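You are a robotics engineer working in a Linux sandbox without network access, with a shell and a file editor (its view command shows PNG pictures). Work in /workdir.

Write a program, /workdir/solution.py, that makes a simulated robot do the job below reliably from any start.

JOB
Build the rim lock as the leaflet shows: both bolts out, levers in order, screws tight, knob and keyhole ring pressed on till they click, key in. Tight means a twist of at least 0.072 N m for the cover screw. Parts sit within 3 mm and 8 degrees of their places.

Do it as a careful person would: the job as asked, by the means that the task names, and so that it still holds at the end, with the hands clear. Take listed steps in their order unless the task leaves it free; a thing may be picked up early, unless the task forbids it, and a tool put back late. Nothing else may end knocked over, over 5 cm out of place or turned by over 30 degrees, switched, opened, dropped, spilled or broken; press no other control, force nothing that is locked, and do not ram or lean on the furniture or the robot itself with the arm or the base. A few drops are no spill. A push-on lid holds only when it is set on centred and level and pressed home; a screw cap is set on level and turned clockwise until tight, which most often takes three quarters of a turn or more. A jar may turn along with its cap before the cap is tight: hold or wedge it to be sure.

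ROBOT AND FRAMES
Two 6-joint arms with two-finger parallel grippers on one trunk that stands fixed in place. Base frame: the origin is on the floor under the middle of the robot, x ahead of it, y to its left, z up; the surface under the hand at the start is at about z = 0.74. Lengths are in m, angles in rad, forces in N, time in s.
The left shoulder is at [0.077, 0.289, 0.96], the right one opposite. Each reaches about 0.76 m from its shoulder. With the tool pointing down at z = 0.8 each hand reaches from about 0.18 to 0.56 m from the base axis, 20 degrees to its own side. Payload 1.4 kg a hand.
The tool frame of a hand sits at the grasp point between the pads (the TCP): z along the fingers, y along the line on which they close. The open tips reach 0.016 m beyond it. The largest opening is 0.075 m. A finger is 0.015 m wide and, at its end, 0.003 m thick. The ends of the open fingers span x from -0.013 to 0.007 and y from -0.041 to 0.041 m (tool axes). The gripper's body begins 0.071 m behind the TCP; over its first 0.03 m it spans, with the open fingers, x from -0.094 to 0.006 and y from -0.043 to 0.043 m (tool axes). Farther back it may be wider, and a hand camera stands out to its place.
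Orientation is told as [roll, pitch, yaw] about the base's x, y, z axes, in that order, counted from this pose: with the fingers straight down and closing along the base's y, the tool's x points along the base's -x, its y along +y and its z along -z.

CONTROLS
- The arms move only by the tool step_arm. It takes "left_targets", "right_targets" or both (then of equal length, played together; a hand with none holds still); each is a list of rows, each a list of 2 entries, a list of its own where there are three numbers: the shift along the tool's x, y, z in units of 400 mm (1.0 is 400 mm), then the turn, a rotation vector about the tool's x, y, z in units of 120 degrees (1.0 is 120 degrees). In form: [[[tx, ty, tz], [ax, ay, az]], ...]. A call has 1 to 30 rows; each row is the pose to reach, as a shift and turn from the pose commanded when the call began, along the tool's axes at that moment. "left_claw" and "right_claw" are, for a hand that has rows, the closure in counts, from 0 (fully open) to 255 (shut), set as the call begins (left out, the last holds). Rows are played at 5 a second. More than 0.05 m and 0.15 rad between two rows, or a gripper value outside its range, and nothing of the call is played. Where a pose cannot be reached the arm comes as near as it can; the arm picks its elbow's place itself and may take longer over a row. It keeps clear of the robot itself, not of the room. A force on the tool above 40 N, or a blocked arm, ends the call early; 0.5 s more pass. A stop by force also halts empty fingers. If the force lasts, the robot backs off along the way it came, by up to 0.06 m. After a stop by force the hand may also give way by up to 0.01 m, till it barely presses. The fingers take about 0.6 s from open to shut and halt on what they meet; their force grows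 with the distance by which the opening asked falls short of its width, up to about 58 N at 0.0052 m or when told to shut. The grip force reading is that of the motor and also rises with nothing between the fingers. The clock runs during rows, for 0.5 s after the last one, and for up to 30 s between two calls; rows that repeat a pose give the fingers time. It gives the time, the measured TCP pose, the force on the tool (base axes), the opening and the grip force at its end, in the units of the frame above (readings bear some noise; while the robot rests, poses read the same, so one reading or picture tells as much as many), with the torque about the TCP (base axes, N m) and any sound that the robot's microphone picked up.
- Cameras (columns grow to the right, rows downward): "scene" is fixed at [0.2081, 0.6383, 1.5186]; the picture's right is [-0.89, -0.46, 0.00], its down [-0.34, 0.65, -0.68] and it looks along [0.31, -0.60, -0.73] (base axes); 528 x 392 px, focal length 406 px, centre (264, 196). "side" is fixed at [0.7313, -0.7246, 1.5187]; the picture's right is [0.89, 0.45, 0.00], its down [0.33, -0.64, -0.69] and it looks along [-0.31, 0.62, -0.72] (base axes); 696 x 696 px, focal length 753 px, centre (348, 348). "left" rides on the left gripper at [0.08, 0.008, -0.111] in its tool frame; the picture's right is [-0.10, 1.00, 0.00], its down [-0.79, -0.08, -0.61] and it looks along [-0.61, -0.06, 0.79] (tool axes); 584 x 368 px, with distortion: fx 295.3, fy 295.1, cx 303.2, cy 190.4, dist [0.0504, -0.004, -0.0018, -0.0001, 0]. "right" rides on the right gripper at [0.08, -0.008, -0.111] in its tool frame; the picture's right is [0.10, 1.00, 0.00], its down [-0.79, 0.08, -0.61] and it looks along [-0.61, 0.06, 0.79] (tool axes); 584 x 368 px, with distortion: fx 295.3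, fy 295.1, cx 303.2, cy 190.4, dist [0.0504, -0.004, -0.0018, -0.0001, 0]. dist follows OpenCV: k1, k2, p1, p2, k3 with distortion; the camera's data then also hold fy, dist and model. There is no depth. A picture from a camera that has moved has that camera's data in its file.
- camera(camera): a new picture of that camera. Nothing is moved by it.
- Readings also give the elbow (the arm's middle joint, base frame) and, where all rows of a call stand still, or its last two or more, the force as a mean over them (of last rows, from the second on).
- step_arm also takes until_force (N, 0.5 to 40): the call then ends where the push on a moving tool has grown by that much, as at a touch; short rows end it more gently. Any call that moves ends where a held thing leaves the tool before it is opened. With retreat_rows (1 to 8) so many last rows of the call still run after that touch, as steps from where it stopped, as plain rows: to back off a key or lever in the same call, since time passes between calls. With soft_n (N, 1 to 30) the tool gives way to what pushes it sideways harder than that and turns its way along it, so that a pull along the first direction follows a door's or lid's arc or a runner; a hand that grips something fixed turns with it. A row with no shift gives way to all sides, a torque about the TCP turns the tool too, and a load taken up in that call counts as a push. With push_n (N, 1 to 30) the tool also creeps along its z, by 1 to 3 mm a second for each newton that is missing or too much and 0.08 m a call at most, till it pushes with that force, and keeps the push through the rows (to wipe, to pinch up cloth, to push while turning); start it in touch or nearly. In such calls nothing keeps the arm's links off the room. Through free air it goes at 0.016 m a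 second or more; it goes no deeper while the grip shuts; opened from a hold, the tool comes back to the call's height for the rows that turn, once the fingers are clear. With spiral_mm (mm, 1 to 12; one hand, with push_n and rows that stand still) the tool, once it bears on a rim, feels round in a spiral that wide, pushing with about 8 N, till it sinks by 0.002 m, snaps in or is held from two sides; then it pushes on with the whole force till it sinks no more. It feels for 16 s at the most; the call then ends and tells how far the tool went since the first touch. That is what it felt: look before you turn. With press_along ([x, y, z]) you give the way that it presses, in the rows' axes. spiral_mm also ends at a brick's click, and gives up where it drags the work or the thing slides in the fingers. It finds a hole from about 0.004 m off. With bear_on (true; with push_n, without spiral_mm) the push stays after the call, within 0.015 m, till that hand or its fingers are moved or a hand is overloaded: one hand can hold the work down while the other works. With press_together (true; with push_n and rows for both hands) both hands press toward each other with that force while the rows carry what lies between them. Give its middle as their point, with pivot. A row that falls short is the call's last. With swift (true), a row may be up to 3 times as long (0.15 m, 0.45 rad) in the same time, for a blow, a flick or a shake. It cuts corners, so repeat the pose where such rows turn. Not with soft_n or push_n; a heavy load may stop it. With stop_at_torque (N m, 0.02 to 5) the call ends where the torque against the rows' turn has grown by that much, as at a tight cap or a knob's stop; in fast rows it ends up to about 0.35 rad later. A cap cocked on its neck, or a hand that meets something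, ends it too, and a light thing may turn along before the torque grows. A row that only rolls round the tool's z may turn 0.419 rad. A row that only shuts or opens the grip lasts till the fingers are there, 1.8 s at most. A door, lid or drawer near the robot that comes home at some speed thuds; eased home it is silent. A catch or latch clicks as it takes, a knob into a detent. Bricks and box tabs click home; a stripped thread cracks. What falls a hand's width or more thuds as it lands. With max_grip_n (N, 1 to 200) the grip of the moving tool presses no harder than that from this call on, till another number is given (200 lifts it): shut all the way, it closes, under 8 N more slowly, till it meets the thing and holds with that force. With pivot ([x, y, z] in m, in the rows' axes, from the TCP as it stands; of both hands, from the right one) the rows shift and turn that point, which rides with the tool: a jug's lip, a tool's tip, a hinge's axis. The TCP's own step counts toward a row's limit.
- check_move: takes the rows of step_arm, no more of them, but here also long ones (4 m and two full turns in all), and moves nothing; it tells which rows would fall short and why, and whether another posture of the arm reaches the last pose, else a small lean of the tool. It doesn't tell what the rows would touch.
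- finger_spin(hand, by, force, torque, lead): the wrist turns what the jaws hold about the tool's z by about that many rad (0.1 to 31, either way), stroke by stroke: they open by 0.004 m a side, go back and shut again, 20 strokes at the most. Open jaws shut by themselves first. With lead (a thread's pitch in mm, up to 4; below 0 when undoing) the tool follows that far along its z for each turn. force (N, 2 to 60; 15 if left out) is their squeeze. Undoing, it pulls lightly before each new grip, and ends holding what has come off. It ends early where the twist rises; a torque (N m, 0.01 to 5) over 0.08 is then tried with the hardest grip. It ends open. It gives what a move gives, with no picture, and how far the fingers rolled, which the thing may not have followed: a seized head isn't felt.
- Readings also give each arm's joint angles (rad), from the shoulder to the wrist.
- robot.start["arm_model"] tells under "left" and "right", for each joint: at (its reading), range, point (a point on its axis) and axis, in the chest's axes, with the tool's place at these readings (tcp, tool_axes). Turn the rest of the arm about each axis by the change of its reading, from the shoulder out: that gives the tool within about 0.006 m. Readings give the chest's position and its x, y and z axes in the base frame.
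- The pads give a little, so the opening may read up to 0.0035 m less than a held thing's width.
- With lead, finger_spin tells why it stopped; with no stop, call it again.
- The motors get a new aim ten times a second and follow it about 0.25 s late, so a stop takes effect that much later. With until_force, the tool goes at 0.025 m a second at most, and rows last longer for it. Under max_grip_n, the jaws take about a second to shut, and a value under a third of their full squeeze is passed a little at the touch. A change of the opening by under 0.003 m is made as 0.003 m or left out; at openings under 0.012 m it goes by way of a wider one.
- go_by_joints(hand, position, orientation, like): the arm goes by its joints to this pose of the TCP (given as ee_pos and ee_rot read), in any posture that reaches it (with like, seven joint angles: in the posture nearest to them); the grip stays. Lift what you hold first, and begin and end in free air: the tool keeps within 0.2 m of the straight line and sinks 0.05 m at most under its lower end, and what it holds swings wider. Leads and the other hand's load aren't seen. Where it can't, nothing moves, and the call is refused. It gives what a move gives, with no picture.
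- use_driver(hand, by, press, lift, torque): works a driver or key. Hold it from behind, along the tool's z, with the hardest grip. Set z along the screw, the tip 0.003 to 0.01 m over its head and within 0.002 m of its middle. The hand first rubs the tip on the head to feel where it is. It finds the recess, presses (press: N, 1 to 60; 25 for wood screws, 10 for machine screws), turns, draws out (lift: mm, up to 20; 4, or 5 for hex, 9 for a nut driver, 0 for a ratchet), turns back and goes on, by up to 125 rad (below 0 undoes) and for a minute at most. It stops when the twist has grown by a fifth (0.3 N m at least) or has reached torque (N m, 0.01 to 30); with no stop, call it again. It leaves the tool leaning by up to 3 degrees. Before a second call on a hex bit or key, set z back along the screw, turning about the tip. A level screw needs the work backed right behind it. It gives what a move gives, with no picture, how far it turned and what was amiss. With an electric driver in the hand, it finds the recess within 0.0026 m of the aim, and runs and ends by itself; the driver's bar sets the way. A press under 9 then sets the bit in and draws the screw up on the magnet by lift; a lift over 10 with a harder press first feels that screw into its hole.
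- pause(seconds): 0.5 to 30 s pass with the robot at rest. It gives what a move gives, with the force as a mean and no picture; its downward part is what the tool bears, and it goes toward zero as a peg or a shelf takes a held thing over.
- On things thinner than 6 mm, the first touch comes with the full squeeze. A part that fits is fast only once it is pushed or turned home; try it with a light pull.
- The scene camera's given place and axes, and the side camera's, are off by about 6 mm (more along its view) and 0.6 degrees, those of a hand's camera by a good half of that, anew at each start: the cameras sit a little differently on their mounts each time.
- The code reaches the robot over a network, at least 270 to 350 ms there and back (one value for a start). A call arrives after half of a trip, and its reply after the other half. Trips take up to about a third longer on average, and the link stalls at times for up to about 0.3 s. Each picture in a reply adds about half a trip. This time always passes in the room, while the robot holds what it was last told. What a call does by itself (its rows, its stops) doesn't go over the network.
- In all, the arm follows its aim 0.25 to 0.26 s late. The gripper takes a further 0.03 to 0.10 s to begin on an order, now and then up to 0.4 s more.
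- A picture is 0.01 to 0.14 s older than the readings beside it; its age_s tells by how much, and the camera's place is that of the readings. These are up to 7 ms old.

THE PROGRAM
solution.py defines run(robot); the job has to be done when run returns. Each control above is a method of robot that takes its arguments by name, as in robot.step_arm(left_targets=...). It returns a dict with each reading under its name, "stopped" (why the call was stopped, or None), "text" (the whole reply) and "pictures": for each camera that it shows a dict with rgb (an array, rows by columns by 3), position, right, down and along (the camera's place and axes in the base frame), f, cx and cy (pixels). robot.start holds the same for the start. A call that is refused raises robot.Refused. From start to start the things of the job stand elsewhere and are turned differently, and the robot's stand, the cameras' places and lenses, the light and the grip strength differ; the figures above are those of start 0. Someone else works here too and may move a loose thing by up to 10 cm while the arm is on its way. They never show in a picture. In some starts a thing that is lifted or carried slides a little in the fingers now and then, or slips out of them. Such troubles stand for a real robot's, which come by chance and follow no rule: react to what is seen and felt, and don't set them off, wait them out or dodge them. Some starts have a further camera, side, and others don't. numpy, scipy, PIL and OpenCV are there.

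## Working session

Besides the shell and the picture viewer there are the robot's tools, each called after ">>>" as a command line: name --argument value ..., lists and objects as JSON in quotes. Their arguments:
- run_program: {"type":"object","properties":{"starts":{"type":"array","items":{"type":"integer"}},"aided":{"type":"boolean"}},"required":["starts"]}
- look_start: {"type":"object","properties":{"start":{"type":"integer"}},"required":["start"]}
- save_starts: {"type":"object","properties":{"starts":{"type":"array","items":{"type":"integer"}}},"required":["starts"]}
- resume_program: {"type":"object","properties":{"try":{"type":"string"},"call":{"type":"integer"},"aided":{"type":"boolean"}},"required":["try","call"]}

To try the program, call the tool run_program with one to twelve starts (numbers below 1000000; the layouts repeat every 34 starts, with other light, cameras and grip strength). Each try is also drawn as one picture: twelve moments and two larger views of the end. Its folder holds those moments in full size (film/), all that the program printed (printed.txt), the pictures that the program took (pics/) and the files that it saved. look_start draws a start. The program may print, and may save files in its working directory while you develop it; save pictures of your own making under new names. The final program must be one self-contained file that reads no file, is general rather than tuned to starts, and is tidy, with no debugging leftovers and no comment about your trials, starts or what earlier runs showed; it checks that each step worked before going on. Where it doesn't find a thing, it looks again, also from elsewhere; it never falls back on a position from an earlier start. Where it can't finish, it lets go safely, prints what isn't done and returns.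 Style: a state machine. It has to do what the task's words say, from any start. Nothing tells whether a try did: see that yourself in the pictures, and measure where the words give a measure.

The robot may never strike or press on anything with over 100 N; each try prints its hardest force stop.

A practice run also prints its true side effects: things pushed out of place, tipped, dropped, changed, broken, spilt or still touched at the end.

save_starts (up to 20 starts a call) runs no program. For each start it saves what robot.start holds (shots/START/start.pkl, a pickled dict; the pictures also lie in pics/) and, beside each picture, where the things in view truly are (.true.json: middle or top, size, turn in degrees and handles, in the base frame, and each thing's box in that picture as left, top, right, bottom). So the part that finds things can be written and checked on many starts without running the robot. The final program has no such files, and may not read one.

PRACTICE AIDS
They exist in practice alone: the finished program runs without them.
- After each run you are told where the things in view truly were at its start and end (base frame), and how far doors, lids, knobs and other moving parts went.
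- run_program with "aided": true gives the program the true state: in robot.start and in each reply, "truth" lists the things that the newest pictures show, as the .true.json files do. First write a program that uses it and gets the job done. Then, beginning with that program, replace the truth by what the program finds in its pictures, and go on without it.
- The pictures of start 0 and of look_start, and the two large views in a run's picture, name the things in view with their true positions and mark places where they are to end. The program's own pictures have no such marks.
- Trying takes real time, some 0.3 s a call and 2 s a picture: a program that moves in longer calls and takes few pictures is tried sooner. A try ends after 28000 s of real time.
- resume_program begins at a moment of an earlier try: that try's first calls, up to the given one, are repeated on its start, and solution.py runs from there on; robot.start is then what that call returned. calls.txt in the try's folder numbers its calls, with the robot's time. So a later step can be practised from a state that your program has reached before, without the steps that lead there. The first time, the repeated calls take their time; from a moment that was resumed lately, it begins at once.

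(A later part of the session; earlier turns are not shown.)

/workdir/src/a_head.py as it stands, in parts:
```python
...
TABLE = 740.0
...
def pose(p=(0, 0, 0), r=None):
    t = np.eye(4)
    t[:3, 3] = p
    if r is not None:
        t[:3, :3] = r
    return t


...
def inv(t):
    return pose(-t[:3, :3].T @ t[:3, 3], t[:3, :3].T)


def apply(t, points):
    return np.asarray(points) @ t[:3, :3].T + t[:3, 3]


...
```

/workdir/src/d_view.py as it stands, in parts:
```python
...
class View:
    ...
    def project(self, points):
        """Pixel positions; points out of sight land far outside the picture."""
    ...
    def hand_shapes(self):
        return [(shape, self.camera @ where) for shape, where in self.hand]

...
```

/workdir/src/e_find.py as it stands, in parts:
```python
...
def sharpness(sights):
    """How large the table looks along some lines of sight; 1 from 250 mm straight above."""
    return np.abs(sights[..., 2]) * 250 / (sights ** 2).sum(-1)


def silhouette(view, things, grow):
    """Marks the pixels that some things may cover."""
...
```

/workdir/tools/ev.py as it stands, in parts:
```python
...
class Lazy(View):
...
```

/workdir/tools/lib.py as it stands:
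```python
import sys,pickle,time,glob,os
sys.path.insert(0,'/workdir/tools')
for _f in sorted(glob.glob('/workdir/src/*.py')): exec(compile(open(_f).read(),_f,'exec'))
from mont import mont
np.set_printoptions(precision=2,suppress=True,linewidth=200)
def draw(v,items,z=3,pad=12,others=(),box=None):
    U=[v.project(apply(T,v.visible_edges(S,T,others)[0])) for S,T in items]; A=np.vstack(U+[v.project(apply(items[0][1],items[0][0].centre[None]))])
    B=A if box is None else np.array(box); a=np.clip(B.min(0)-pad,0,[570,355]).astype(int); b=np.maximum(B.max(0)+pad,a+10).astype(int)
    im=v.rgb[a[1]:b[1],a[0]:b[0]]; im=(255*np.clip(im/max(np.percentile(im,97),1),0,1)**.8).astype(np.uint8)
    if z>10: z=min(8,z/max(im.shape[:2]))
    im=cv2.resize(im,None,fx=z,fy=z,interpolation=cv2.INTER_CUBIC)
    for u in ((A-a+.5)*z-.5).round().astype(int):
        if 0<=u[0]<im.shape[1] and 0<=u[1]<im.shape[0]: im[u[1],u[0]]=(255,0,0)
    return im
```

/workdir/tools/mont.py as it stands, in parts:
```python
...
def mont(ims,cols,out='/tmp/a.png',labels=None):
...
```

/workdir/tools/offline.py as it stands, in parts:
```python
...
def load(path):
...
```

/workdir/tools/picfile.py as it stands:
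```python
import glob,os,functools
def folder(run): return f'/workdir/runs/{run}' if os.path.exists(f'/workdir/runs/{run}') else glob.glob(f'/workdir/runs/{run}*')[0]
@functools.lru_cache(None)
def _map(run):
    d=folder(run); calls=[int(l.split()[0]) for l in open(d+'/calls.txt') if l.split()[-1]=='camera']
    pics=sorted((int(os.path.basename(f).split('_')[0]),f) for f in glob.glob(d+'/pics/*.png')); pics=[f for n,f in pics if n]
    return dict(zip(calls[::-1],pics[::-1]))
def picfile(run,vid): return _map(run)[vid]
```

View /tmp/a.png

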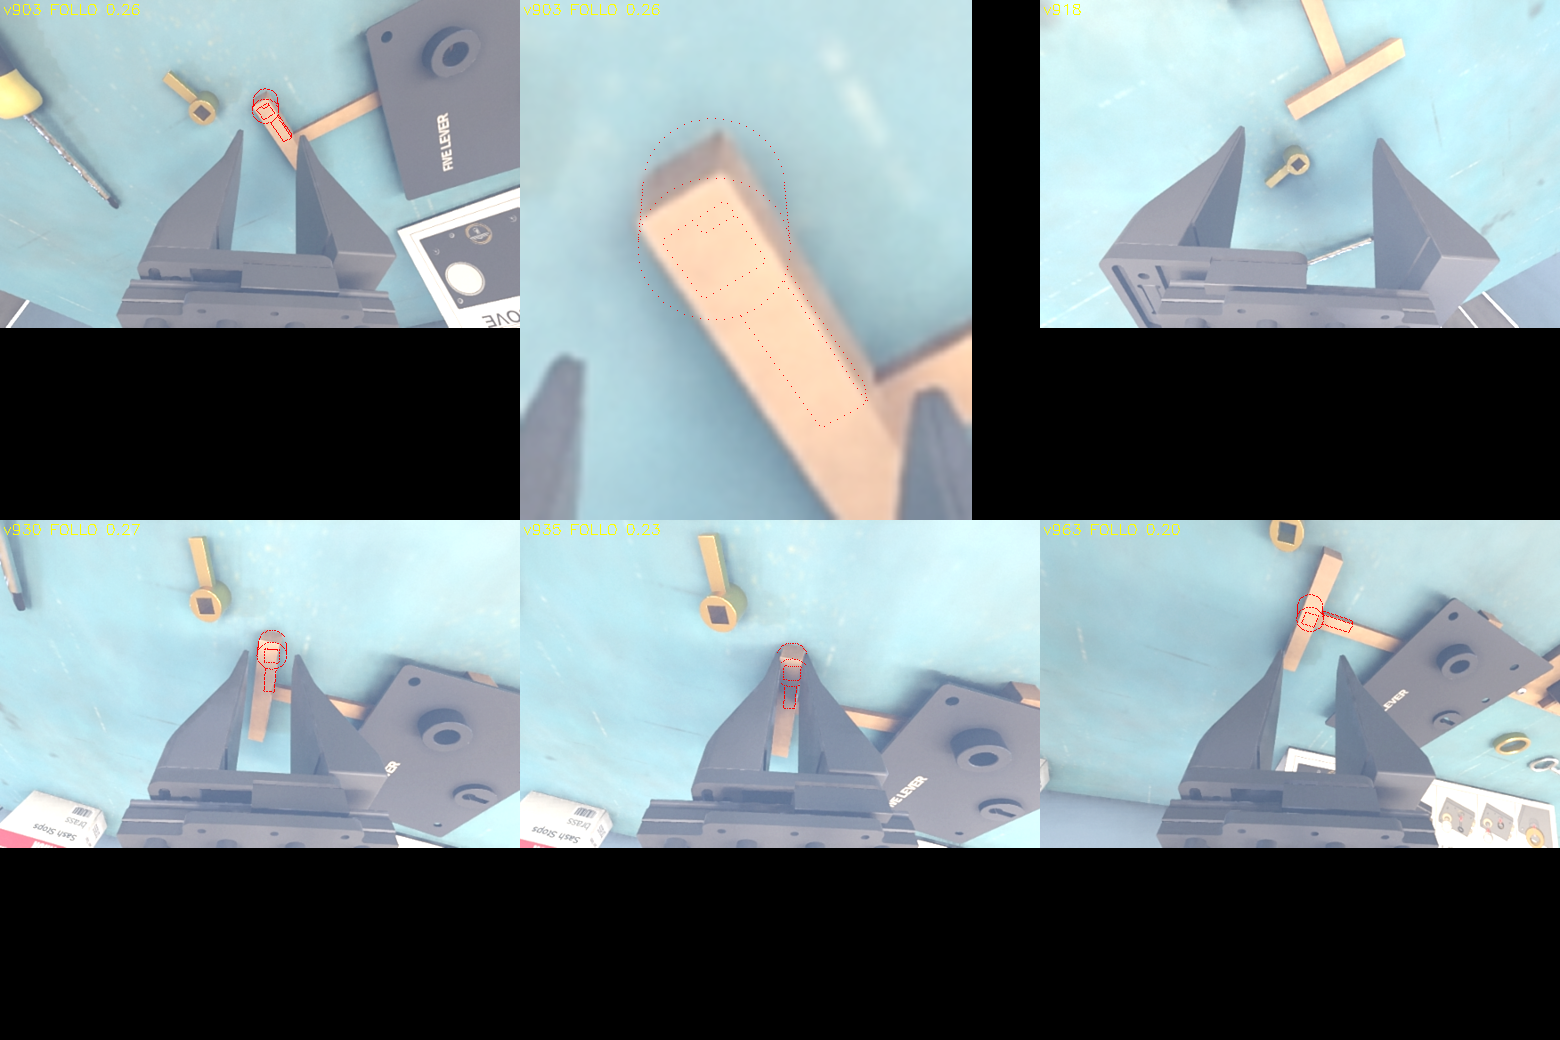

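```bash
cd /workdir && cat src/e_find.py src/h_calib.py; cat tools/resurvey.py; cat tools/snap.py; ls runs | tr '\n' ' '; df -h /workdir | tail -1
```

```text
# ---------------------------------------------------------------- finding things by their colours

def ramp(values, low, high):
    return np.clip((values - low) / (high - low), 0, 1)


def sharpness(sights):
    """How large the table looks along some lines of sight; 1 from 250 mm straight above."""
    return np.abs(sights[..., 2]) * 250 / (sights ** 2).sum(-1)


def silhouette(view, things, grow):
    """Marks the pixels that some things may cover."""
    mask = np.zeros(view.rgb.shape[:2], np.uint8)
    for shape, where in things:
        for corners in shape.corners:
            points = apply(where, corners)
            points = points[(points - view.eye) @ view.camera[:3, 2] > 10]
            if len(points) > 2:
                cv2.fillConvexPoly(mask, cv2.convexHull(np.rint(view.project(points)).astype(np.int32)), 1)
    return cv2.dilate(mask, np.ones((2 * grow + 1,) * 2, np.uint8)) > 0


def clarity(view, cameras, spots):
    """From 0 to 1, how well each spot on the table would show if a picture were taken from each of some poses."""
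    free = np.pad(~silhouette(view, view.hand_shapes(), 14)[14:-14, 14:-14], 14).astype(np.float32)
    return np.array([sample(free, view.project(apply(view.camera @ inv(camera), spots)))
                     * ramp(sharpness(spots - camera[:3, 3]), 0.28, 0.55).astype(np.float32) for camera in cameras])


def materials(view):
    """How much each pixel looks like each material, from 0 to 255, judged against the table near it."""
    tints = view.tints(0.8)
    light, green, blue = np.moveaxis(tints, -1, 0)
    free = ~silhouette(view, view.hand_shapes(), 4)
    teal = free & (green > 0.1) & (green < 0.45) & (blue < 0.7 * green + 0.02) & (blue > -0.15)
    usual = np.median(tints[teal], axis=0) if teal.sum() > 500 else np.array([4.9, 0.2, 0.0])
    plain = free & (np.abs(green - usual[1]) < 0.09) & (np.abs(blue - usual[2]) < 0.06)
    bright = (light > usual[0] + 0.3) & (green > -0.03) & (blue > -0.15)
    broad = cv2.morphologyEx((bright | ~free).astype(np.uint8), cv2.MORPH_OPEN, np.ones((61, 61), np.uint8)) > 0
    sunlit = free & bright & (broad | (green > 0.06))
    weights = ((plain & (light > usual[0] - 0.25)) | sunlit).astype(np.float32)[..., None]
    sums = cv2.GaussianBlur(np.dstack([tints * weights, weights]), (0, 0), 14)
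    light, green, blue = np.moveaxis(tints - (sums[..., :3] + 0.01 * usual) / (sums[..., 3:] + 0.01), -1, 0)
    warm = ramp(-green - blue, 0.22, 0.42) * ramp(-blue, 0.02, 0.1)
    dark = ramp(-light, -0.3, -0.1) * ramp(blue - green, 0.1, 0.2) * (1 - warm)
    foreign = np.maximum(ramp(-green, 0.04, 0.11), ramp(np.abs(blue), 0.1, 0.2))
    shares = {"free": free, "table": 1 - foreign, "warm": warm, "dark": dark, "steel": foreign * (1 - warm),
              "white": ramp(light, 0.05, 0.25) * foreign * ramp(blue, -0.22, -0.12),
              "yellow": ramp(-blue, 0.3, 0.5) * ramp(-green, 0.1, 0.2), "red": ramp(blue - green, 0.5, 0.8),
              "green": ramp(green - blue, 0.25, 0.5), "blue": ramp(blue, 0.2, 0.35)}
    return {name: (share * 255).astype(np.uint8) for name, share in shares.items()}


class Chart:
    """What some pictures show of a level plane, seen from above.

    For each material named, `looks` tells from -1 to 1 how much each cell looks like it; slightly below 0 where it was not seen.
    """
    CELL = 2.0
    LOW, HIGH = np.array([150.0, -600.0]), np.array([830.0, 600.0])

    def __init__(self, views, height, known, *names):
        eyes = np.array([view.eye[:2] for view in views])
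        self.low = np.maximum(self.LOW, eyes.min(0) - 420)
        axes = [np.arange(a, b, self.CELL) for a, b in zip(self.low, np.minimum(self.HIGH, eyes.max(0) + 420))]
        self.cells = np.dstack([*np.meshgrid(*axes, indexing="ij"), np.full([len(a) for a in axes], height)])
        votes, weights = -0.0006, 0.003
        for view in views:
            view.materials = view.materials or materials(view)
            uv = view.project(self.cells).astype(np.float32)
            clear = ((view.materials["free"] > 0) & ~silhouette(view, known, 2)).astype(np.float32)
            weight = cv2.remap(clear, uv, None, cv2.INTER_LINEAR) * sharpness(self.cells - view.eye).astype(np.float32) ** 4
            shares = np.array([cv2.remap(view.materials[name], uv, None, cv2.INTER_LINEAR) for name in names])
            votes, weights = votes + weight * (shares / np.float32(127.5) - 1), weights + weight
        self.looks = votes / weights


def stencils(shape, rest, yaws):
    """For each yaw, weights over the shape's footprint and over a band round it."""
    stride = 2 if shape.radius > 50 else 1
    voxels = stride * np.argwhere(shape.voxels[::stride, ::stride, ::stride])
    points = apply(rest, shape.origin + (voxels + 0.5) * shape.VOXEL)[:, :2]
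    half = int(np.linalg.norm(points, axis=1).max() / Chart.CELL) + 10
    fine = np.zeros((4 * (2 * half + 1),) * 2, np.uint8)
    fine[tuple((4 * (points / Chart.CELL + half + 0.5)).astype(int).T)] = 1
    fine = cv2.morphologyEx(fine, cv2.MORPH_CLOSE, np.ones((3, 3), np.uint8))
    away = ndimage.distance_transform_edt(1 - fine) * Chart.CELL / 4
    masks = np.dstack([fine, (away > 2 + shape.radius / 60) & (away < 7 + shape.radius / 20)]).astype(np.float32)
    masks = cv2.resize(masks, None, fx=0.25, fy=0.25, interpolation=cv2.INTER_AREA)
    for yaw in yaws:
        turned = cv2.warpAffine(masks, cv2.getRotationMatrix2D((half, half), yaw, 1), masks.shape[:2])
        yield np.moveaxis(turned / turned.sum((0, 1)), -1, 0)


def likely_places(part, rest, views, known, count):
    """The places at which the colours best suit the part, as (suitability, frame on the table)."""
    mark = part.mark or part.shape
    chart = Chart(views, TABLE + apply(rest, mark.centre)[2], known, part.colour, part.ground or part.colour)
    inside, around = chart.looks[0], chart.looks[1] * (1 if part.ground else -1)
    yaws = [0.0] if part.is_round(rest) else np.arange(0, 360, np.clip(600 / mark.radius, 4, 20))
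    best, headings = np.full_like(inside, -1), np.zeros_like(inside)
    for yaw, (inner, outer) in zip(yaws, stencils(mark, rest, yaws)):
        fit = (cv2.filter2D(inside, -1, inner, borderType=cv2.BORDER_CONSTANT)
               + cv2.filter2D(around, -1, outer, borderType=cv2.BORDER_CONSTANT)) / 2
        headings[fit > best], best = yaw, np.maximum(best, fit)
    peaks = np.argwhere((best == ndimage.maximum_filter(best, int(mark.radius / 5) + 5)) & (best > 0.3))
    peaks = sorted(map(tuple, peaks), key=lambda cell: -best[cell])[:count]
    return [(best[i, j], flat(*chart.cells[i, j, :2], TABLE, float(headings[i, j]))) for i, j in peaks]


def best_views(views, shape, where, known, count):
    """The pictures that show most of a shape, and show it largest."""
    points = apply(where, shape.some(40))
    worth = [view.sees(points, known).mean() ** 2 * view.eye[2] / np.linalg.norm(view.eye - points.mean(0)) ** 2
             for view in views]
    return [views[k] for k in np.argsort(worth)[::-1][:count] if worth[k] > 0.3 * max(worth)]


def fit_lying(part, guess, views, known, shift, yaw):
    """Fits a part that lies within about that many mm and degrees of the guess."""
    match = Match(views, part.shape, known, part.cue)
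    frame = pose(apply(guess, part.shape.centre))
    stride = max(1.0, shift / 6)
    yaws = [0] if part.is_round(guess) else steps(yaw, min(5.0, 150 * stride / part.shape.radius))
    guess = match.search(guess, frame, steps(shift, stride), steps(shift, stride), [0], [0], [0], yaws)
    if part.rock:
        for scale in (1, 0.5):
            rock = steps(part.rock * scale, 4 * scale)
            guess = match.search(guess, frame, *[steps(6 * scale, 3 * scale)] * 2, rock, rock, rock, steps(2, 2) * scale)
    found = match.refine(guess, frame, part.looseness + sigmas((0, 0, 0.8), 0))
    return match.score(found), found


def search(part, rest, views, known, count=4):
    """Sightings of a part as (likelihood, pose), the best first."""
    sightings = []
    for suitability, place in likely_places(part, rest, views, known, count):
        chosen = best_views(views, part.shape, place @ rest, known, 3)
        for flip in (0,) if part.is_round(rest) else (0, 180):
            middle = pose(apply(rest, (part.mark or part.shape).centre) * (1, 1, 0))
            guess = place @ middle @ flat(0, 0, 0, flip) @ inv(middle) @ rest
            score, found = fit_lying(part, guess, chosen, known, 4 + part.shape.radius / 30, 6 + 400 / part.shape.radius)
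            sightings.append((score * suitability, found))
    return sorted(sightings, key=lambda s: -s[0])


# ---------------------------------------------------------------- calibration against the things on the bench

class Sighting:
    """A thing's pose relative to the camera, as one picture has it."""
    UNMODELLED = sigmas(0.4, 0.4)

    def __init__(self, match, thing, found):
        self.view, self.thing, self.score = match.views[0], thing, match.score(found)
        self.seen = inv(self.view.camera) @ found
        by_size = np.r_[(apply(found, thing.shape.centre) - self.view.eye) * 0.5 / thing.shape.radius, 0, 0, 0]
        self.weight = np.linalg.inv(2 * match.covariance + np.diag(self.UNMODELLED ** 2) + np.outer(by_size, by_size))

    def miss(self, errors):
        camera = self.view.arm.camera(self.view.reading, errors)
        return twist_between(self.thing.where, camera @ self.seen, self.thing.shape.centre)


def first_sighting(case, view):
    """Sights the case from a camera whose own pose is known only roughly."""
    fits = []
    for _, place in likely_places(case, pose(), [view], [], 1):
        middle = apply(place, CASE.centre)
        along, distance = unit(middle - view.eye), np.linalg.norm(middle - view.eye)
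        across = unit(np.cross(along, view.camera[:3, 1]))
        frame = pose(middle, np.c_[across, np.cross(along, across), along])
        for flip in (0, 180):
            match = Match([view], CASE)
            found = match.search(place @ flat(0, 0, 0, flip), frame, steps(10, 2), steps(10, 2),
                                 steps(0.081, 0.02) * distance, steps(4, 4), steps(4, 4), steps(4, 2))
            found = match.refine(match.refine(found, frame, sigmas(15, 4)), frame, sigmas(15, 4))
            fits.append(Sighting(match, case, found))
    fits.sort(key=lambda fit: -fit.score)
    return fits[0] if fits and fits[0].score > max(0.28, 1.12 * fits[1].score) else None


def next_sighting(thing, view, others):
    """Sights a thing whose place is known to some millimetres."""
    if view.sees(apply(thing.where, thing.shape.some(40)), others).mean() < 0.5:
        return None
    match, frame = Match([view], thing.shape, others, thing.cue), pose(apply(thing.where, thing.shape.centre))
    found = match.search(thing.where, frame, steps(7, 1), steps(7, 1), steps(4, 2), [0], [0], steps(1, 1))
    sighting = Sighting(match, thing, match.refine(found, frame, sigmas(6, 1.5)))
    return sighting if sighting.score > 0.33 else None


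def adjust(arms, sightings):
    """Sets the arms' errors and the things' poses so that all sightings agree."""
    things = list(dict.fromkeys(s.thing for s in sightings))
    doubts = [Arm.ERROR_DOUBT] * len(arms) + [thing.looseness * (10, 10, 1, 1, 1, 1) for thing in things]
    doubt = np.concatenate(doubts)
    slots = dict(zip([*arms, *things], np.split(np.arange(len(doubt)), np.cumsum([len(d) for d in doubts]))))
    state = np.concatenate([*[arm.errors for arm in arms], np.zeros(6 * len(things))])
    for thing in things:
        thing.where = thing.at_rest(thing.where)
    for tolerance in (1e4, 100, 20, 8, 8):
        normal, pull = np.diag(doubt ** -2.0), -state / doubt ** 2
        for s in sightings:
            errors, rows = s.view.arm.errors, np.zeros((6, len(doubt)))
            miss = s.miss(errors)
            rows[:, slots[s.thing]] = -np.eye(6)
            for slot, step in zip(slots[s.view.arm], np.diag(Arm.ERROR_DOUBT / 100)):
                rows[:, slot] = (s.miss(errors + step) - miss) / step.sum()
            weight = s.weight / (1 + miss @ s.weight @ miss / tolerance)
            normal += rows.T @ weight @ rows
            pull -= rows.T @ weight @ miss
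        step = np.linalg.solve(normal, pull)
        state += step
        for arm in arms:
            arm.errors = state[slots[arm]].copy()
        for thing in things:
            thing.where = nudged(thing.where, step[slots[thing]], apply(thing.where, thing.shape.centre))


def varied_vantages(arm, spot, count):
    """Poses that look at a spot from postures as unlike one another as can be, in a short round."""
    tools, slants = map(np.concatenate, zip(*[arm.vantages(spot, [d]) for d in (230, 290, 360, 430)]))
    tools = tools[slants <= max(45, np.median(slants))]
    joints = arm.rough_joints(tools) * (2, 1.5, 1.5, 1, 1.5, 0.6)
    chosen = [np.argmin(arm.effort(tools))]
    while len(chosen) < count:
        chosen.append(np.linalg.norm(joints[:, None] - joints[chosen], axis=2).min(1).argmax())
    return tools[sorted(chosen, key=lambda k: joints[k, 5])]
import sys; sys.path.insert(0,'/workdir/tools')
from snap import *
import json
def pictures(run):
    out=[]
    for f in sorted(glob.glob(f'/workdir/runs/{run}/pics/*.json'),key=lambda f:int(os.path.basename(f).split('_')[0])):
        b=os.path.basename(f)[:-5]; k,side=b.split('_')[:2]
        if int(k) and side in('left','right'):
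            p=json.load(open(f)); p['file']=f[:-4]+'png'; p['side']=side; p['call']=int(k); out.append(p)
    return out
def resurvey(run,keep=None):
    d=pickle.load(open(f'/workdir/runs/{run}/snap/0.pkl','rb')); r=R(); r.start=d['start']; B=Job(r).bench; P=pictures(run)
    nominal={a.side:a.mount.copy() for a in B.arms}
    def look(a):
        p=P.pop(0); assert p['side']==a.side; p['rgb']=cv2.imread(p['file'])[:,:,::-1].copy()
        rd=camera_pose(p)@inv(nominal[a.side]); q=a.linkage.joints(rd)[0]; a.play_taken=np.clip(a.play_taken+a.swing-q,-a.PLAY,a.PLAY); a.swing=q
        a.reading=nudged(rd,np.r_[0,0,0,Z*a.play_taken],a.linkage.base)
        v=View(p); v.arm,v.reading,v.shapes=a,a.reading,hand_shapes(75); a.place(v); return v
    for a in B.arms:
        a.look=lambda a=a:look(a); a.travel=a.set_opening=a.park=lambda *x:None
    cal=B.calibrate
    def calibrate(s): B.last=s; cal(s)
    B.calibrate=calibrate
    B.look_twice=lambda *x:[]
    while B.clutter is None:
        try: B.survey()
        except Setback as e: print(e)
    return B
def save_sightings(run):
    B=resurvey(run); T=[B.case,B.rack,B.stand,*B.parts]
    pickle.dump(([(a.mount,a.errors) for a in B.arms],{t.name:t.where for t in T},[(B.arms.index(s.view.arm),s.view.reading,s.thing.name,s.seen,s.weight) for s in B.last]),open(f'/workdir/runs/{run}/sight.pkl','wb'))
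def load_sightings(run):
    d=pickle.load(open(f'/workdir/runs/{run}/snap/0.pkl','rb')); r=R(); r.start=d['start']; B=Job(r).bench; A,W,SS=pickle.load(open(f'/workdir/runs/{run}/sight.pkl','rb'))
    T={t.name:t for t in [B.case,B.rack,B.stand,*B.parts]}
    for a,(m,e) in zip(B.arms,A): a.mount,a.errors=m,np.r_[e,np.zeros(len(Arm.ERROR_DOUBT)-len(e))]
    for k,w in W.items(): T[k].where=w
    S=[]
    for i,rd,k,seen,w in SS:
        s=Sighting.__new__(Sighting); s.view=R(); s.view.arm,s.view.reading=B.arms[i],rd; s.thing,s.seen,s.weight=T[k],seen,w; S.append(s)
    return B,S
if __name__=='__main__':
    for run in sys.argv[1:]: t=time.time(); save_sightings(run); print(run,time.time()-t,flush=True)
from layouts import *
def load_snap(run,call):
    d=pickle.load(open(f'/workdir/runs/{run}/snap/{call}.pkl','rb')); r=R(); r.start=d['start']; job=Job(r); b=job.bench
    for a,v in zip(b.arms,d['arms']): vars(a).update(v)
    for t in [b.case,b.rack,b.stand,*b.parts]: vars(t).update(d['things'][t.name])
    if d['clutter'] is True: d['clutter']=__import__('oldclutter').upgrade(pickle.load(open(f'/workdir/runs/{run}/clutter.pkl','rb')))
    if d['clutter']: b.clutter=Clutter.__new__(Clutter); vars(b.clutter).update(d['clutter'])
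    for a in b.arms:
        if b.clutter: a.ground=b
    job.d=d; return job
def why(B,p):
    P=Planner(B,p)
    for arm in B.arms:
        T=p.where@P.tools; rise=30*way_in(T); ok=np.isfinite(P.own); n0=ok.sum(); l0=arm.leeway(T); l1=arm.leeway(moved(T,rise))
        ok0=ok&(l0>2); ok&=np.isfinite(P.reach_costs(arm,T,rise)); pts=hand_at(T,P.widths+P.slacks)
        ok2=ok&((pts[...,2]-MARGIN).min(1)>TABLE-.5); ok3=ok2&(B.clutter.leaflet_gap(pts)>MARGIN).all(1)&(platform_gap(pts)>25).all(1); c=P.pick_costs(arm,p.where)
        print(' ',p.name,p.middle.round(),arm.side,'own',n0,'reach',ok0.sum(),ok.sum(),'table',ok2.sum(),'leaflet',ok3.sum(),'free',np.isfinite(c).sum(),'home',np.isfinite(P.home[arm]).sum(),'best leeway %.1f'%np.where(np.isfinite(P.own),l0,-9).max())
003_start0 004_start0 005_start0 006_start0 007_start0 008_start0 009_start0 010_start1 011_start9 012_start0 012_start12 012_start15 012_start22 013_start0 013_start2 013_start3 013_start4 014_start2 015_start4 016_start0 016_start16 016_start19 016_start7 017_start19 018_start19 019_start19 020_start19 021_start19 022_start19 023_start19 024_start19 025_start19 026_start19 027_start19 028_start19 029_start19 030_start19 031_start19 032_start19 033_start19 034_start21 035_start18 035_start21 035_start23 035_start28 035_start30 036_start102 036_start103 036_start104 036_start105 036_start106 036_start107 036_start108 036_start109 036_start110 036_start111 036_start112 036_start113 037_start102 037_start113 038_start102 038_start105 038_start113 039_start105 /dev/vda        252G  3.0G   79G   4% /
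```

```bash
cd /workdir && export OMP_NUM_THREADS=1; cat > tools/ortho.py <<'E'
import sys; sys.path.insert(0,'/workdir/tools')
from ev import *
def snaps(run): return sorted(int(os.path.basename(f)[:-4]) for f in glob.glob(f'/workdir/runs/{run}/snap/*.pkl'))
def first(run):
    for c in snaps(run):
        d=pickle.load(open(f'/workdir/runs/{run}/snap/{c}.pkl','rb'))
        if d['clutter']: return d
def bench_views(run,d=None): return [Lazy(r,run) for k in ('bench_views','lock_views') for r in (d or first(run))['refs'][k]]
def ortho(views,frame,xs,ys,power=12):
    g=apply(frame,np.dstack([*np.meshgrid(xs,ys),np.zeros((len(ys),len(xs)))])); tot=0; W=1e-30
    for v in views:
        uv=v.project(g).astype(np.float32); free=(~silhouette(v,v.hand_shapes(),4)).astype(np.float32)
        w=cv2.remap(free,uv,None,cv2.INTER_NEAREST)*sharpness(g-v.eye)**power
        tot=tot+w[...,None]*cv2.remap(v.rgb,uv,None,cv2.INTER_CUBIC); W=W+w
    return (tot/W[...,None]).astype(np.uint8)
if __name__=='__main__':
    ims=[];L=[]
    for run in sys.argv[1:]:
        d=first(run)
        if not d: continue
        V=bench_views(run,d); xs=np.arange(-580,580,2.2); ys=np.arange(-830,-170,2.2)
        F=pose((0,0,TABLE+8),np.array([[0,-1,0],[-1,0,0],[0,0,-1.]])); im=ortho(V,F,xs,ys)
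        for n,t in d['things'].items():
            if t['where'] is not None and any(k in n for k in('screw','spring','key','follow','ring','rose')):
                p=apply(inv(F),t['where'][:3,3]); cv2.circle(im,(int((p[0]+580)/2.2),int((p[1]+830)/2.2)),9,(255,0,0),1)
        ims.append(im); L.append(run)
    mont(ims,3,labels=L)
E
rm -f /tmp/a.png; timeout 400 python3 tools/ortho.py $(ls runs | grep ^036) 035_start18 035_start21 035_start23
```

```text
(no output)
```

View /tmp/a.png

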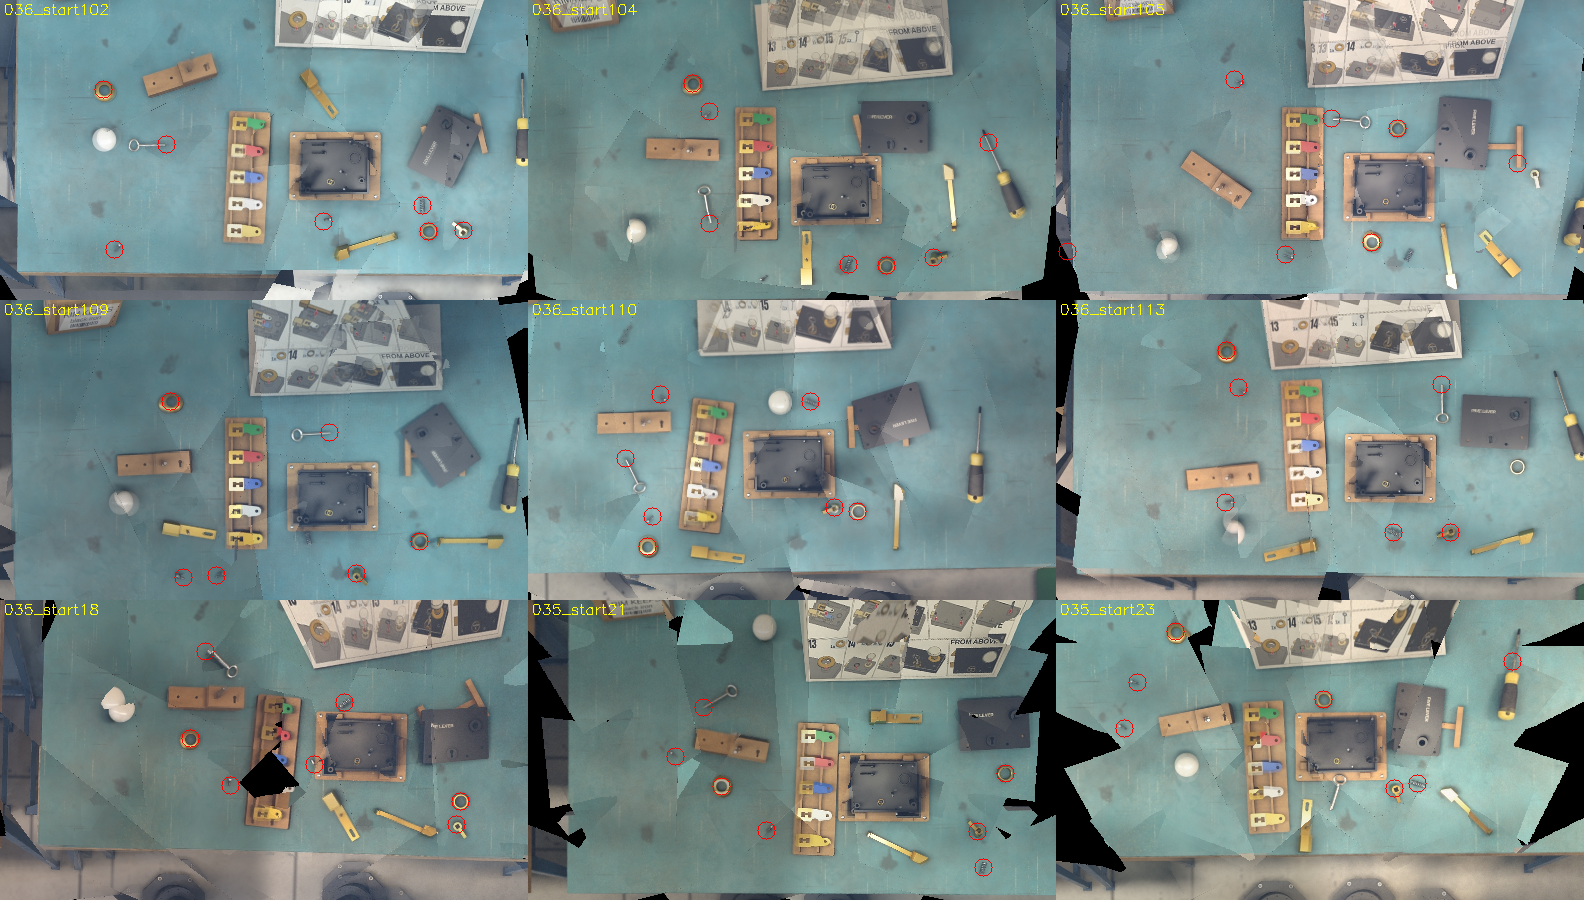

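```bash
cd /workdir && export OMP_NUM_THREADS=1; awk '$1>=1140 && $1<=1262' runs/036_start113/log.txt | cut -c1-170 | grep -v "opening\|travel\|settled" | head -64; awk '$1>=450 && $1<=470' runs/036_start110/log.txt | cut -c1-170 | grep -v "opening\|travel\|settled" | head;  awk '$1>=654 && $1<=666' runs/036_start110/log.txt | cut -c1-170 | grep -v "opening\|travel\|settled" | head
```

```text
1140 2568.1    track v[1140] CASE score 0.59 moved [-0.9 -0.0 0.3][0.2 -0.3 0.1]
1140 2568.1    track v[1137, 1140] COVER score 0.67 moved [-0.1 -0.1 0.6][-0.1 -1.3 0.0]
1140 2568.1    CONVINCING cover score 0.67 agreement 0.37
1140 2568.1 == accept cover (real 5046 s, cpu 284 s)
1140 2568.1 == next_part cover (real 5046 s, cpu 284 s)
1140 2568.1 == examine first screw (real 5046 s, cpu 284 s)
1145 2585.1    track v[1145] SCREW score 0.24 moved [-0.3 0.4 -0.0][0.0 0.0 0.7]
1145 2585.1 == choose first screw (real 5058 s, cpu 284 s)
1145 2585.1    plan right cost 2.5 width 8.8 at [384.5 199.4 744.0] tilt 45° direct
1145 2585.1 == pick first screw (real 5058 s, cpu 285 s)
1151 2602.8    track v[1151] SCREW score 0.40 moved [-1.2 0.3 0.1][-0.1 -0.0 0.7]
1156 2611.5    track v[1156] SCREW score 0.43 moved [-0.1 0.3 -0.0][-0.0 -0.0 0.1]
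1161 2622.5     landed in 5 [0.4 1.4 1.0][-0.2 -0.1 0.2]
1165 2629.0    track v[1165] SCREW score 0.48 moved [0.0 0.1 0.3][-0.2 -0.1 0.0]
1168 2633.7    track v[1168] SCREW score 0.34 moved [0.0 0.1 0.5][-0.1 -0.1 0.0]
1168 2633.7 == fit first screw (real 5100 s, cpu 285 s)
1172 2648.9    track v[1172] SCREW score 0.60 moved [-0.1 0.2 -0.2][0.0 0.0 0.2]
1172 2648.9    track v[1172] COVER score 0.66 moved [0.7 -1.1 0.9][-0.1 -0.8 0.3]
1175 2653.7    track v[1175] SCREW score 0.60 moved [-0.1 0.2 -0.2][0.3 -0.0 0.1]
1175 2653.7    track v[1175] COVER score 0.66 moved [0.9 -1.3 1.2][-0.1 -1.0 0.2]
1178 2659.5      sink from [1.2 -0.3 7.4] to [2.2 0.6 4.1] in 2 False
1179 2661.9       hop [-2.2 -0.6 0.0] went [-2.8 0.1 -3.2] at [-0.6 0.7 0.9]
1180 2663.2      sink from [-0.6 0.7 0.9] to [-1.0 0.7 -0.9] in 1 True
1180 2663.2     FEEL first screw True calls 4 [-1.0 0.7 -0.9][0.5 -0.1 0.1]
1183 2668.7 == fasten first screw (real 5155 s, cpu 286 s)
1183 2668.7 == screw_down first screw (real 5155 s, cpu 286 s)
1189 2691.3    track v[1189] COVER score 0.67 moved [0.1 1.3 1.4][0.0 -1.2 0.2]
1189 2691.3    track v[1189] SCREW score 0.11 moved [-0.3 -0.5 -0.3][1.9 -1.2 0.0]
1189 2691.3 SETBACK screw_down first screw Setback('the first screw is not in its hole')
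1189 2691.3 == recover first screw (real 5174 s, cpu 286 s)
1192 2697.0 == find first screw (real 5177 s, cpu 286 s)
1196 2703.8    track v[1196] COVER score 0.67 moved [0.0 0.3 0.7][-0.2 -1.0 0.1]
1199 2709.2    track v[1199] COVER score 0.69 moved [-0.7 -0.1 0.6][0.3 -0.9 0.1]
1203 2723.1    suspects [420.0 -214.0] [494.0 -68.0] [236.0 -280.0] [236.0 -302.0] [524.0 -208.0] [310.0 -164.0] last [430.4 -213.5 772.8]
1203 2723.1    EXAMINE [420.0 -214.0 752.0]
1209 2735.2    track v[1206] COVER score 0.71 moved [-0.0 0.1 0.8][-0.3 -0.7 0.3]
1209 2735.2    track v[1209] COVER score 0.67 moved [0.7 -0.7 1.1][-0.0 -0.9 0.1]
1209 2735.2    CONVINCING first screw score 0.45 agreement 0.24
1209 2735.2    fits 0.43 0.43 0.45 0.42 0.42 0.42 0.37 0.38 0.43 0.35 views [1196, 1199, 1203, 1206, 1209] -> True ('[428.3 -216.8 783.6]', 'tumbled', 'up', array([-0.56,
1209 2735.2 == choose first screw (real 5209 s, cpu 291 s)
1209 2735.2    plan left cost 13.1 width 4.9 at [428.3 -216.8 783.6] tilt 30° handover
1209 2735.2 == pick first screw (real 5211 s, cpu 293 s)
1215 2762.1    track v[1215] SCREW score 0.30 moved [-0.2 -0.4 -0.3][1.1 -1.0 -1.3]
1219 2768.8    track v[1219] SCREW score 0.32 moved [-0.1 -0.6 -0.4][1.2 -1.0 -1.6]
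1223 2777.8 SETBACK pick first screw Setback('something is in the way of the left hand')
1223 2777.8 == recover first screw (real 5248 s, cpu 293 s)
1226 2782.8 == find first screw (real 5253 s, cpu 293 s)
1232 2805.5    track v[1232] COVER score 0.67 moved [0.1 0.3 0.5][-0.1 -1.0 0.1]
1235 2810.9    track v[1235] COVER score 0.68 moved [-0.8 0.0 0.7][0.3 -0.9 0.1]
1239 2824.8    suspects [420.0 -214.0] [494.0 -68.0] [524.0 -208.0] [234.0 -330.0] [236.0 -306.0] [310.0 -164.0] last [427.9 -217.7 782.9]
1239 2824.8    EXAMINE [420.0 -214.0 752.0]
1245 2836.9    track v[1242] COVER score 0.72 moved [-0.1 0.5 0.8][-0.3 -0.7 0.3]
1245 2836.9    track v[1245] COVER score 0.67 moved [0.7 0.2 1.3][-0.0 -0.9 0.2]
1245 2836.9    CONVINCING first screw score 0.44 agreement 0.31
1245 2836.9    fits 0.42 0.44 0.42 0.42 0.42 0.44 0.36 0.36 0.42 0.35 views [1232, 1235, 1239, 1242, 1245] -> True ('[426.2 -215.4 782.8]', 'tumbled', 'up', array([-0.3 ,
1245 2836.9 == choose first screw (real 5306 s, cpu 299 s)
1245 2836.9    plan left cost 13.7 width 4.9 at [426.2 -215.4 782.8] tilt 31° handover
1245 2836.9 == pick first screw (real 5307 s, cpu 300 s)
1251 2862.9    track v[1251] SCREW score 0.33 moved [0.5 -0.3 -0.4][0.6 -1.2 0.7]
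1255 2869.6    track v[1255] SCREW score 0.36 moved [-0.3 -0.3 -0.4][1.0 -0.4 -0.3]
1258 2876.4     landed in 3 [-0.2 -1.1 -0.4][0.2 -0.2 0.0]
1260 2881.3 SETBACK pick first screw Setback('the fingers missed the first screw')
1260 2881.3 == recover first screw (real 5356 s, cpu 300 s)
 451 1057.1 == fasten green lever (real 3002 s, cpu 251 s)
 451 1057.1 == check green lever (real 3002 s, cpu 251 s)
 458 1078.3    track v[458] CASE score 0.54 moved [0.6 0.3 -0.6][-0.1 0.0 0.0]
 461 1085.8    track v[461] CASE score 0.55 moved [-1.0 0.0 -0.7][-0.3 0.2 -0.1]
 461 1085.8    track v[458, 461] LEVER score 0.66 moved [0.4 -0.3 0.4][0.1 0.7 -0.3]
 461 1085.8    CONVINCING green lever score 0.66 agreement 0.07
 461 1085.8 SETBACK check green lever Setback('the green lever is not seen in its place')
 461 1085.8 == recover green lever (real 3027 s, cpu 252 s)
 464 1092.1 == find green lever (real 3032 s, cpu 252 s)
 467 1098.3    track v[467] CASE score 0.54 moved [0.0 0.1 -0.6][-0.2 -0.0 -0.0]
 654 1578.6       hop [-0.1 -1.0 0.0] went [0.1 0.0 -0.1] at [-0.1 0.3 1.1]
 655 1579.8      sink from [-0.1 0.3 1.1] to [-0.1 0.3 1.1] in 1 True
 655 1579.8     FEEL blue lever True calls 7 [-0.1 0.3 1.1][0.3 0.0 0.4]
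 658 1584.9 == fasten blue lever (real 3598 s, cpu 283 s)
 658 1584.9 == check blue lever (real 3598 s, cpu 283 s)
 662 1591.8    track v[662] CASE score 0.53 moved [0.4 -0.2 -0.4][-0.2 -0.1 -0.1]
 665 1598.7    track v[665] CASE score 0.54 moved [-0.9 0.2 -0.8][-0.3 0.2 -0.1]
 665 1598.7    track v[662, 665] LEVER score 0.61 moved [-0.8 0.4 0.5][0.4 0.4 1.4]
 665 1598.7    CONVINCING blue lever score 0.61 agreement -0.00
 665 1598.7 SETBACK check blue lever Setback('the blue lever is not seen in its place')
```

```bash
cd /workdir && export OMP_NUM_THREADS=1; rm -f /tmp/a.png; timeout 200 python3 tools/ev.py 036_start113 1140:all 1175:220,30,420,230 1189:220,30,420,230 1206:200,20,400,220 1209:200,20,400,220 1219:220,30,420,230 size=520 cols=3; cp /tmp/a.png /tmp/b.png;  timeout 200 python3 tools/ev.py 036_start110 458:LEVER 461:LEVER 662:LEVER size=520 cols=3; grep -n "def cover_shape" -A12 src/c_shapes.py; grep -n "def case_shape" -A16 src/c_shapes.py
```

```text
31:def cover_shape():
32-    keyhole = arc(*KEYHOLE, 3.95, 127, 413) + [(10.4, 45.6), (5.6, 45.6)]
33-    holes = [arc(*xy, 3.1) for xy in SCREW_HOLES + DOWELS] + [keyhole, arc(*HUB, 6.25)]
34-    return Shape(Prism(rect(-75, 75, -56, 56, 2), 0, 3, holes), post(*HUB, 11.9, 3, 14.5, bore=6.25),
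35-                 Prism(arc(*RING_SEAT, 11.9), 3, 7.2, [keyhole]))
36-
37-
38-def lever_shape():
39-    outline = (arc(0, 0, 9.5, 98, 262) + [(32.5, -14)] + arc(61, -11, 3, 270, 360) + arc(61, 11, 3, 0, 90)
40-               + [(33.5, 14), (30, 10.2), (26.5, 9.2), (23, 10.2), (20.3, 12.3)])
41-    return Shape(Prism(outline, 0, 3, [arc(0, 0, 3.35), rect(34.3, 41.8, -5.6, 5.6), rect(48.3, 56, -5.6, 5.6)]))
42-
43-
15:def case_shape():
16-    wall = (arc(73, 54, 2, 0, 90) + arc(-73, 54, 2, 90, 180) + arc(-73, -54, 2, 180, 270) + arc(73, -54, 2, 270, 360)
17-            + [(75, -48.9), (71, -48.9), (71, -52), (-71, -52), (-71, 52), (71, 52), (71, 24.9), (75, 24.9)])
18-    solids = [Prism(rect(-100, 100, -75, 75, 5), 0, 8), box(-89, -77, -20, 20, 8, 16),
19-              Prism(rect(-75, 75, -56, 56, 2), 8, FLOOR), Prism(wall, FLOOR, RIM), box(71, 75, -27.1, -0.9, FLOOR, RIM),
20-              post(*PIVOT, 2.7, FLOOR, 30.5, chamfer=0.6), post(-35.6, -48, 2, FLOOR, 26),
21-              post(*KEYHOLE, 6, FLOOR, 17, bore=3.9), post(*HUB, 12, FLOOR, 16, bore=10)]
22-    solids += [post(*xy, 5.9, FLOOR, RIM, bore=2.7) for xy in SCREW_HOLES]
23-    solids += [post(*xy, 2.4, FLOOR, 35.2, chamfer=0.6) for xy in DOWELS]
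24-    for s in (1, -1):
25-        solids += [box(x, x + 24, *sorted((s * 57.4, s * 70.2)), 8, 16) for x in (-64, 40)]
26-        solids += [box(26, 50, *sorted((LATCH_LINE + s * 6.8, LATCH_LINE + s * 10)), FLOOR, 19.5),
27-                   box(20, 26, *sorted((LATCH_LINE + s * 5.4, LATCH_LINE + s * 10)), FLOOR, 27)]
28-    return Shape(*solids)
29-
30-
31-def cover_shape():
```

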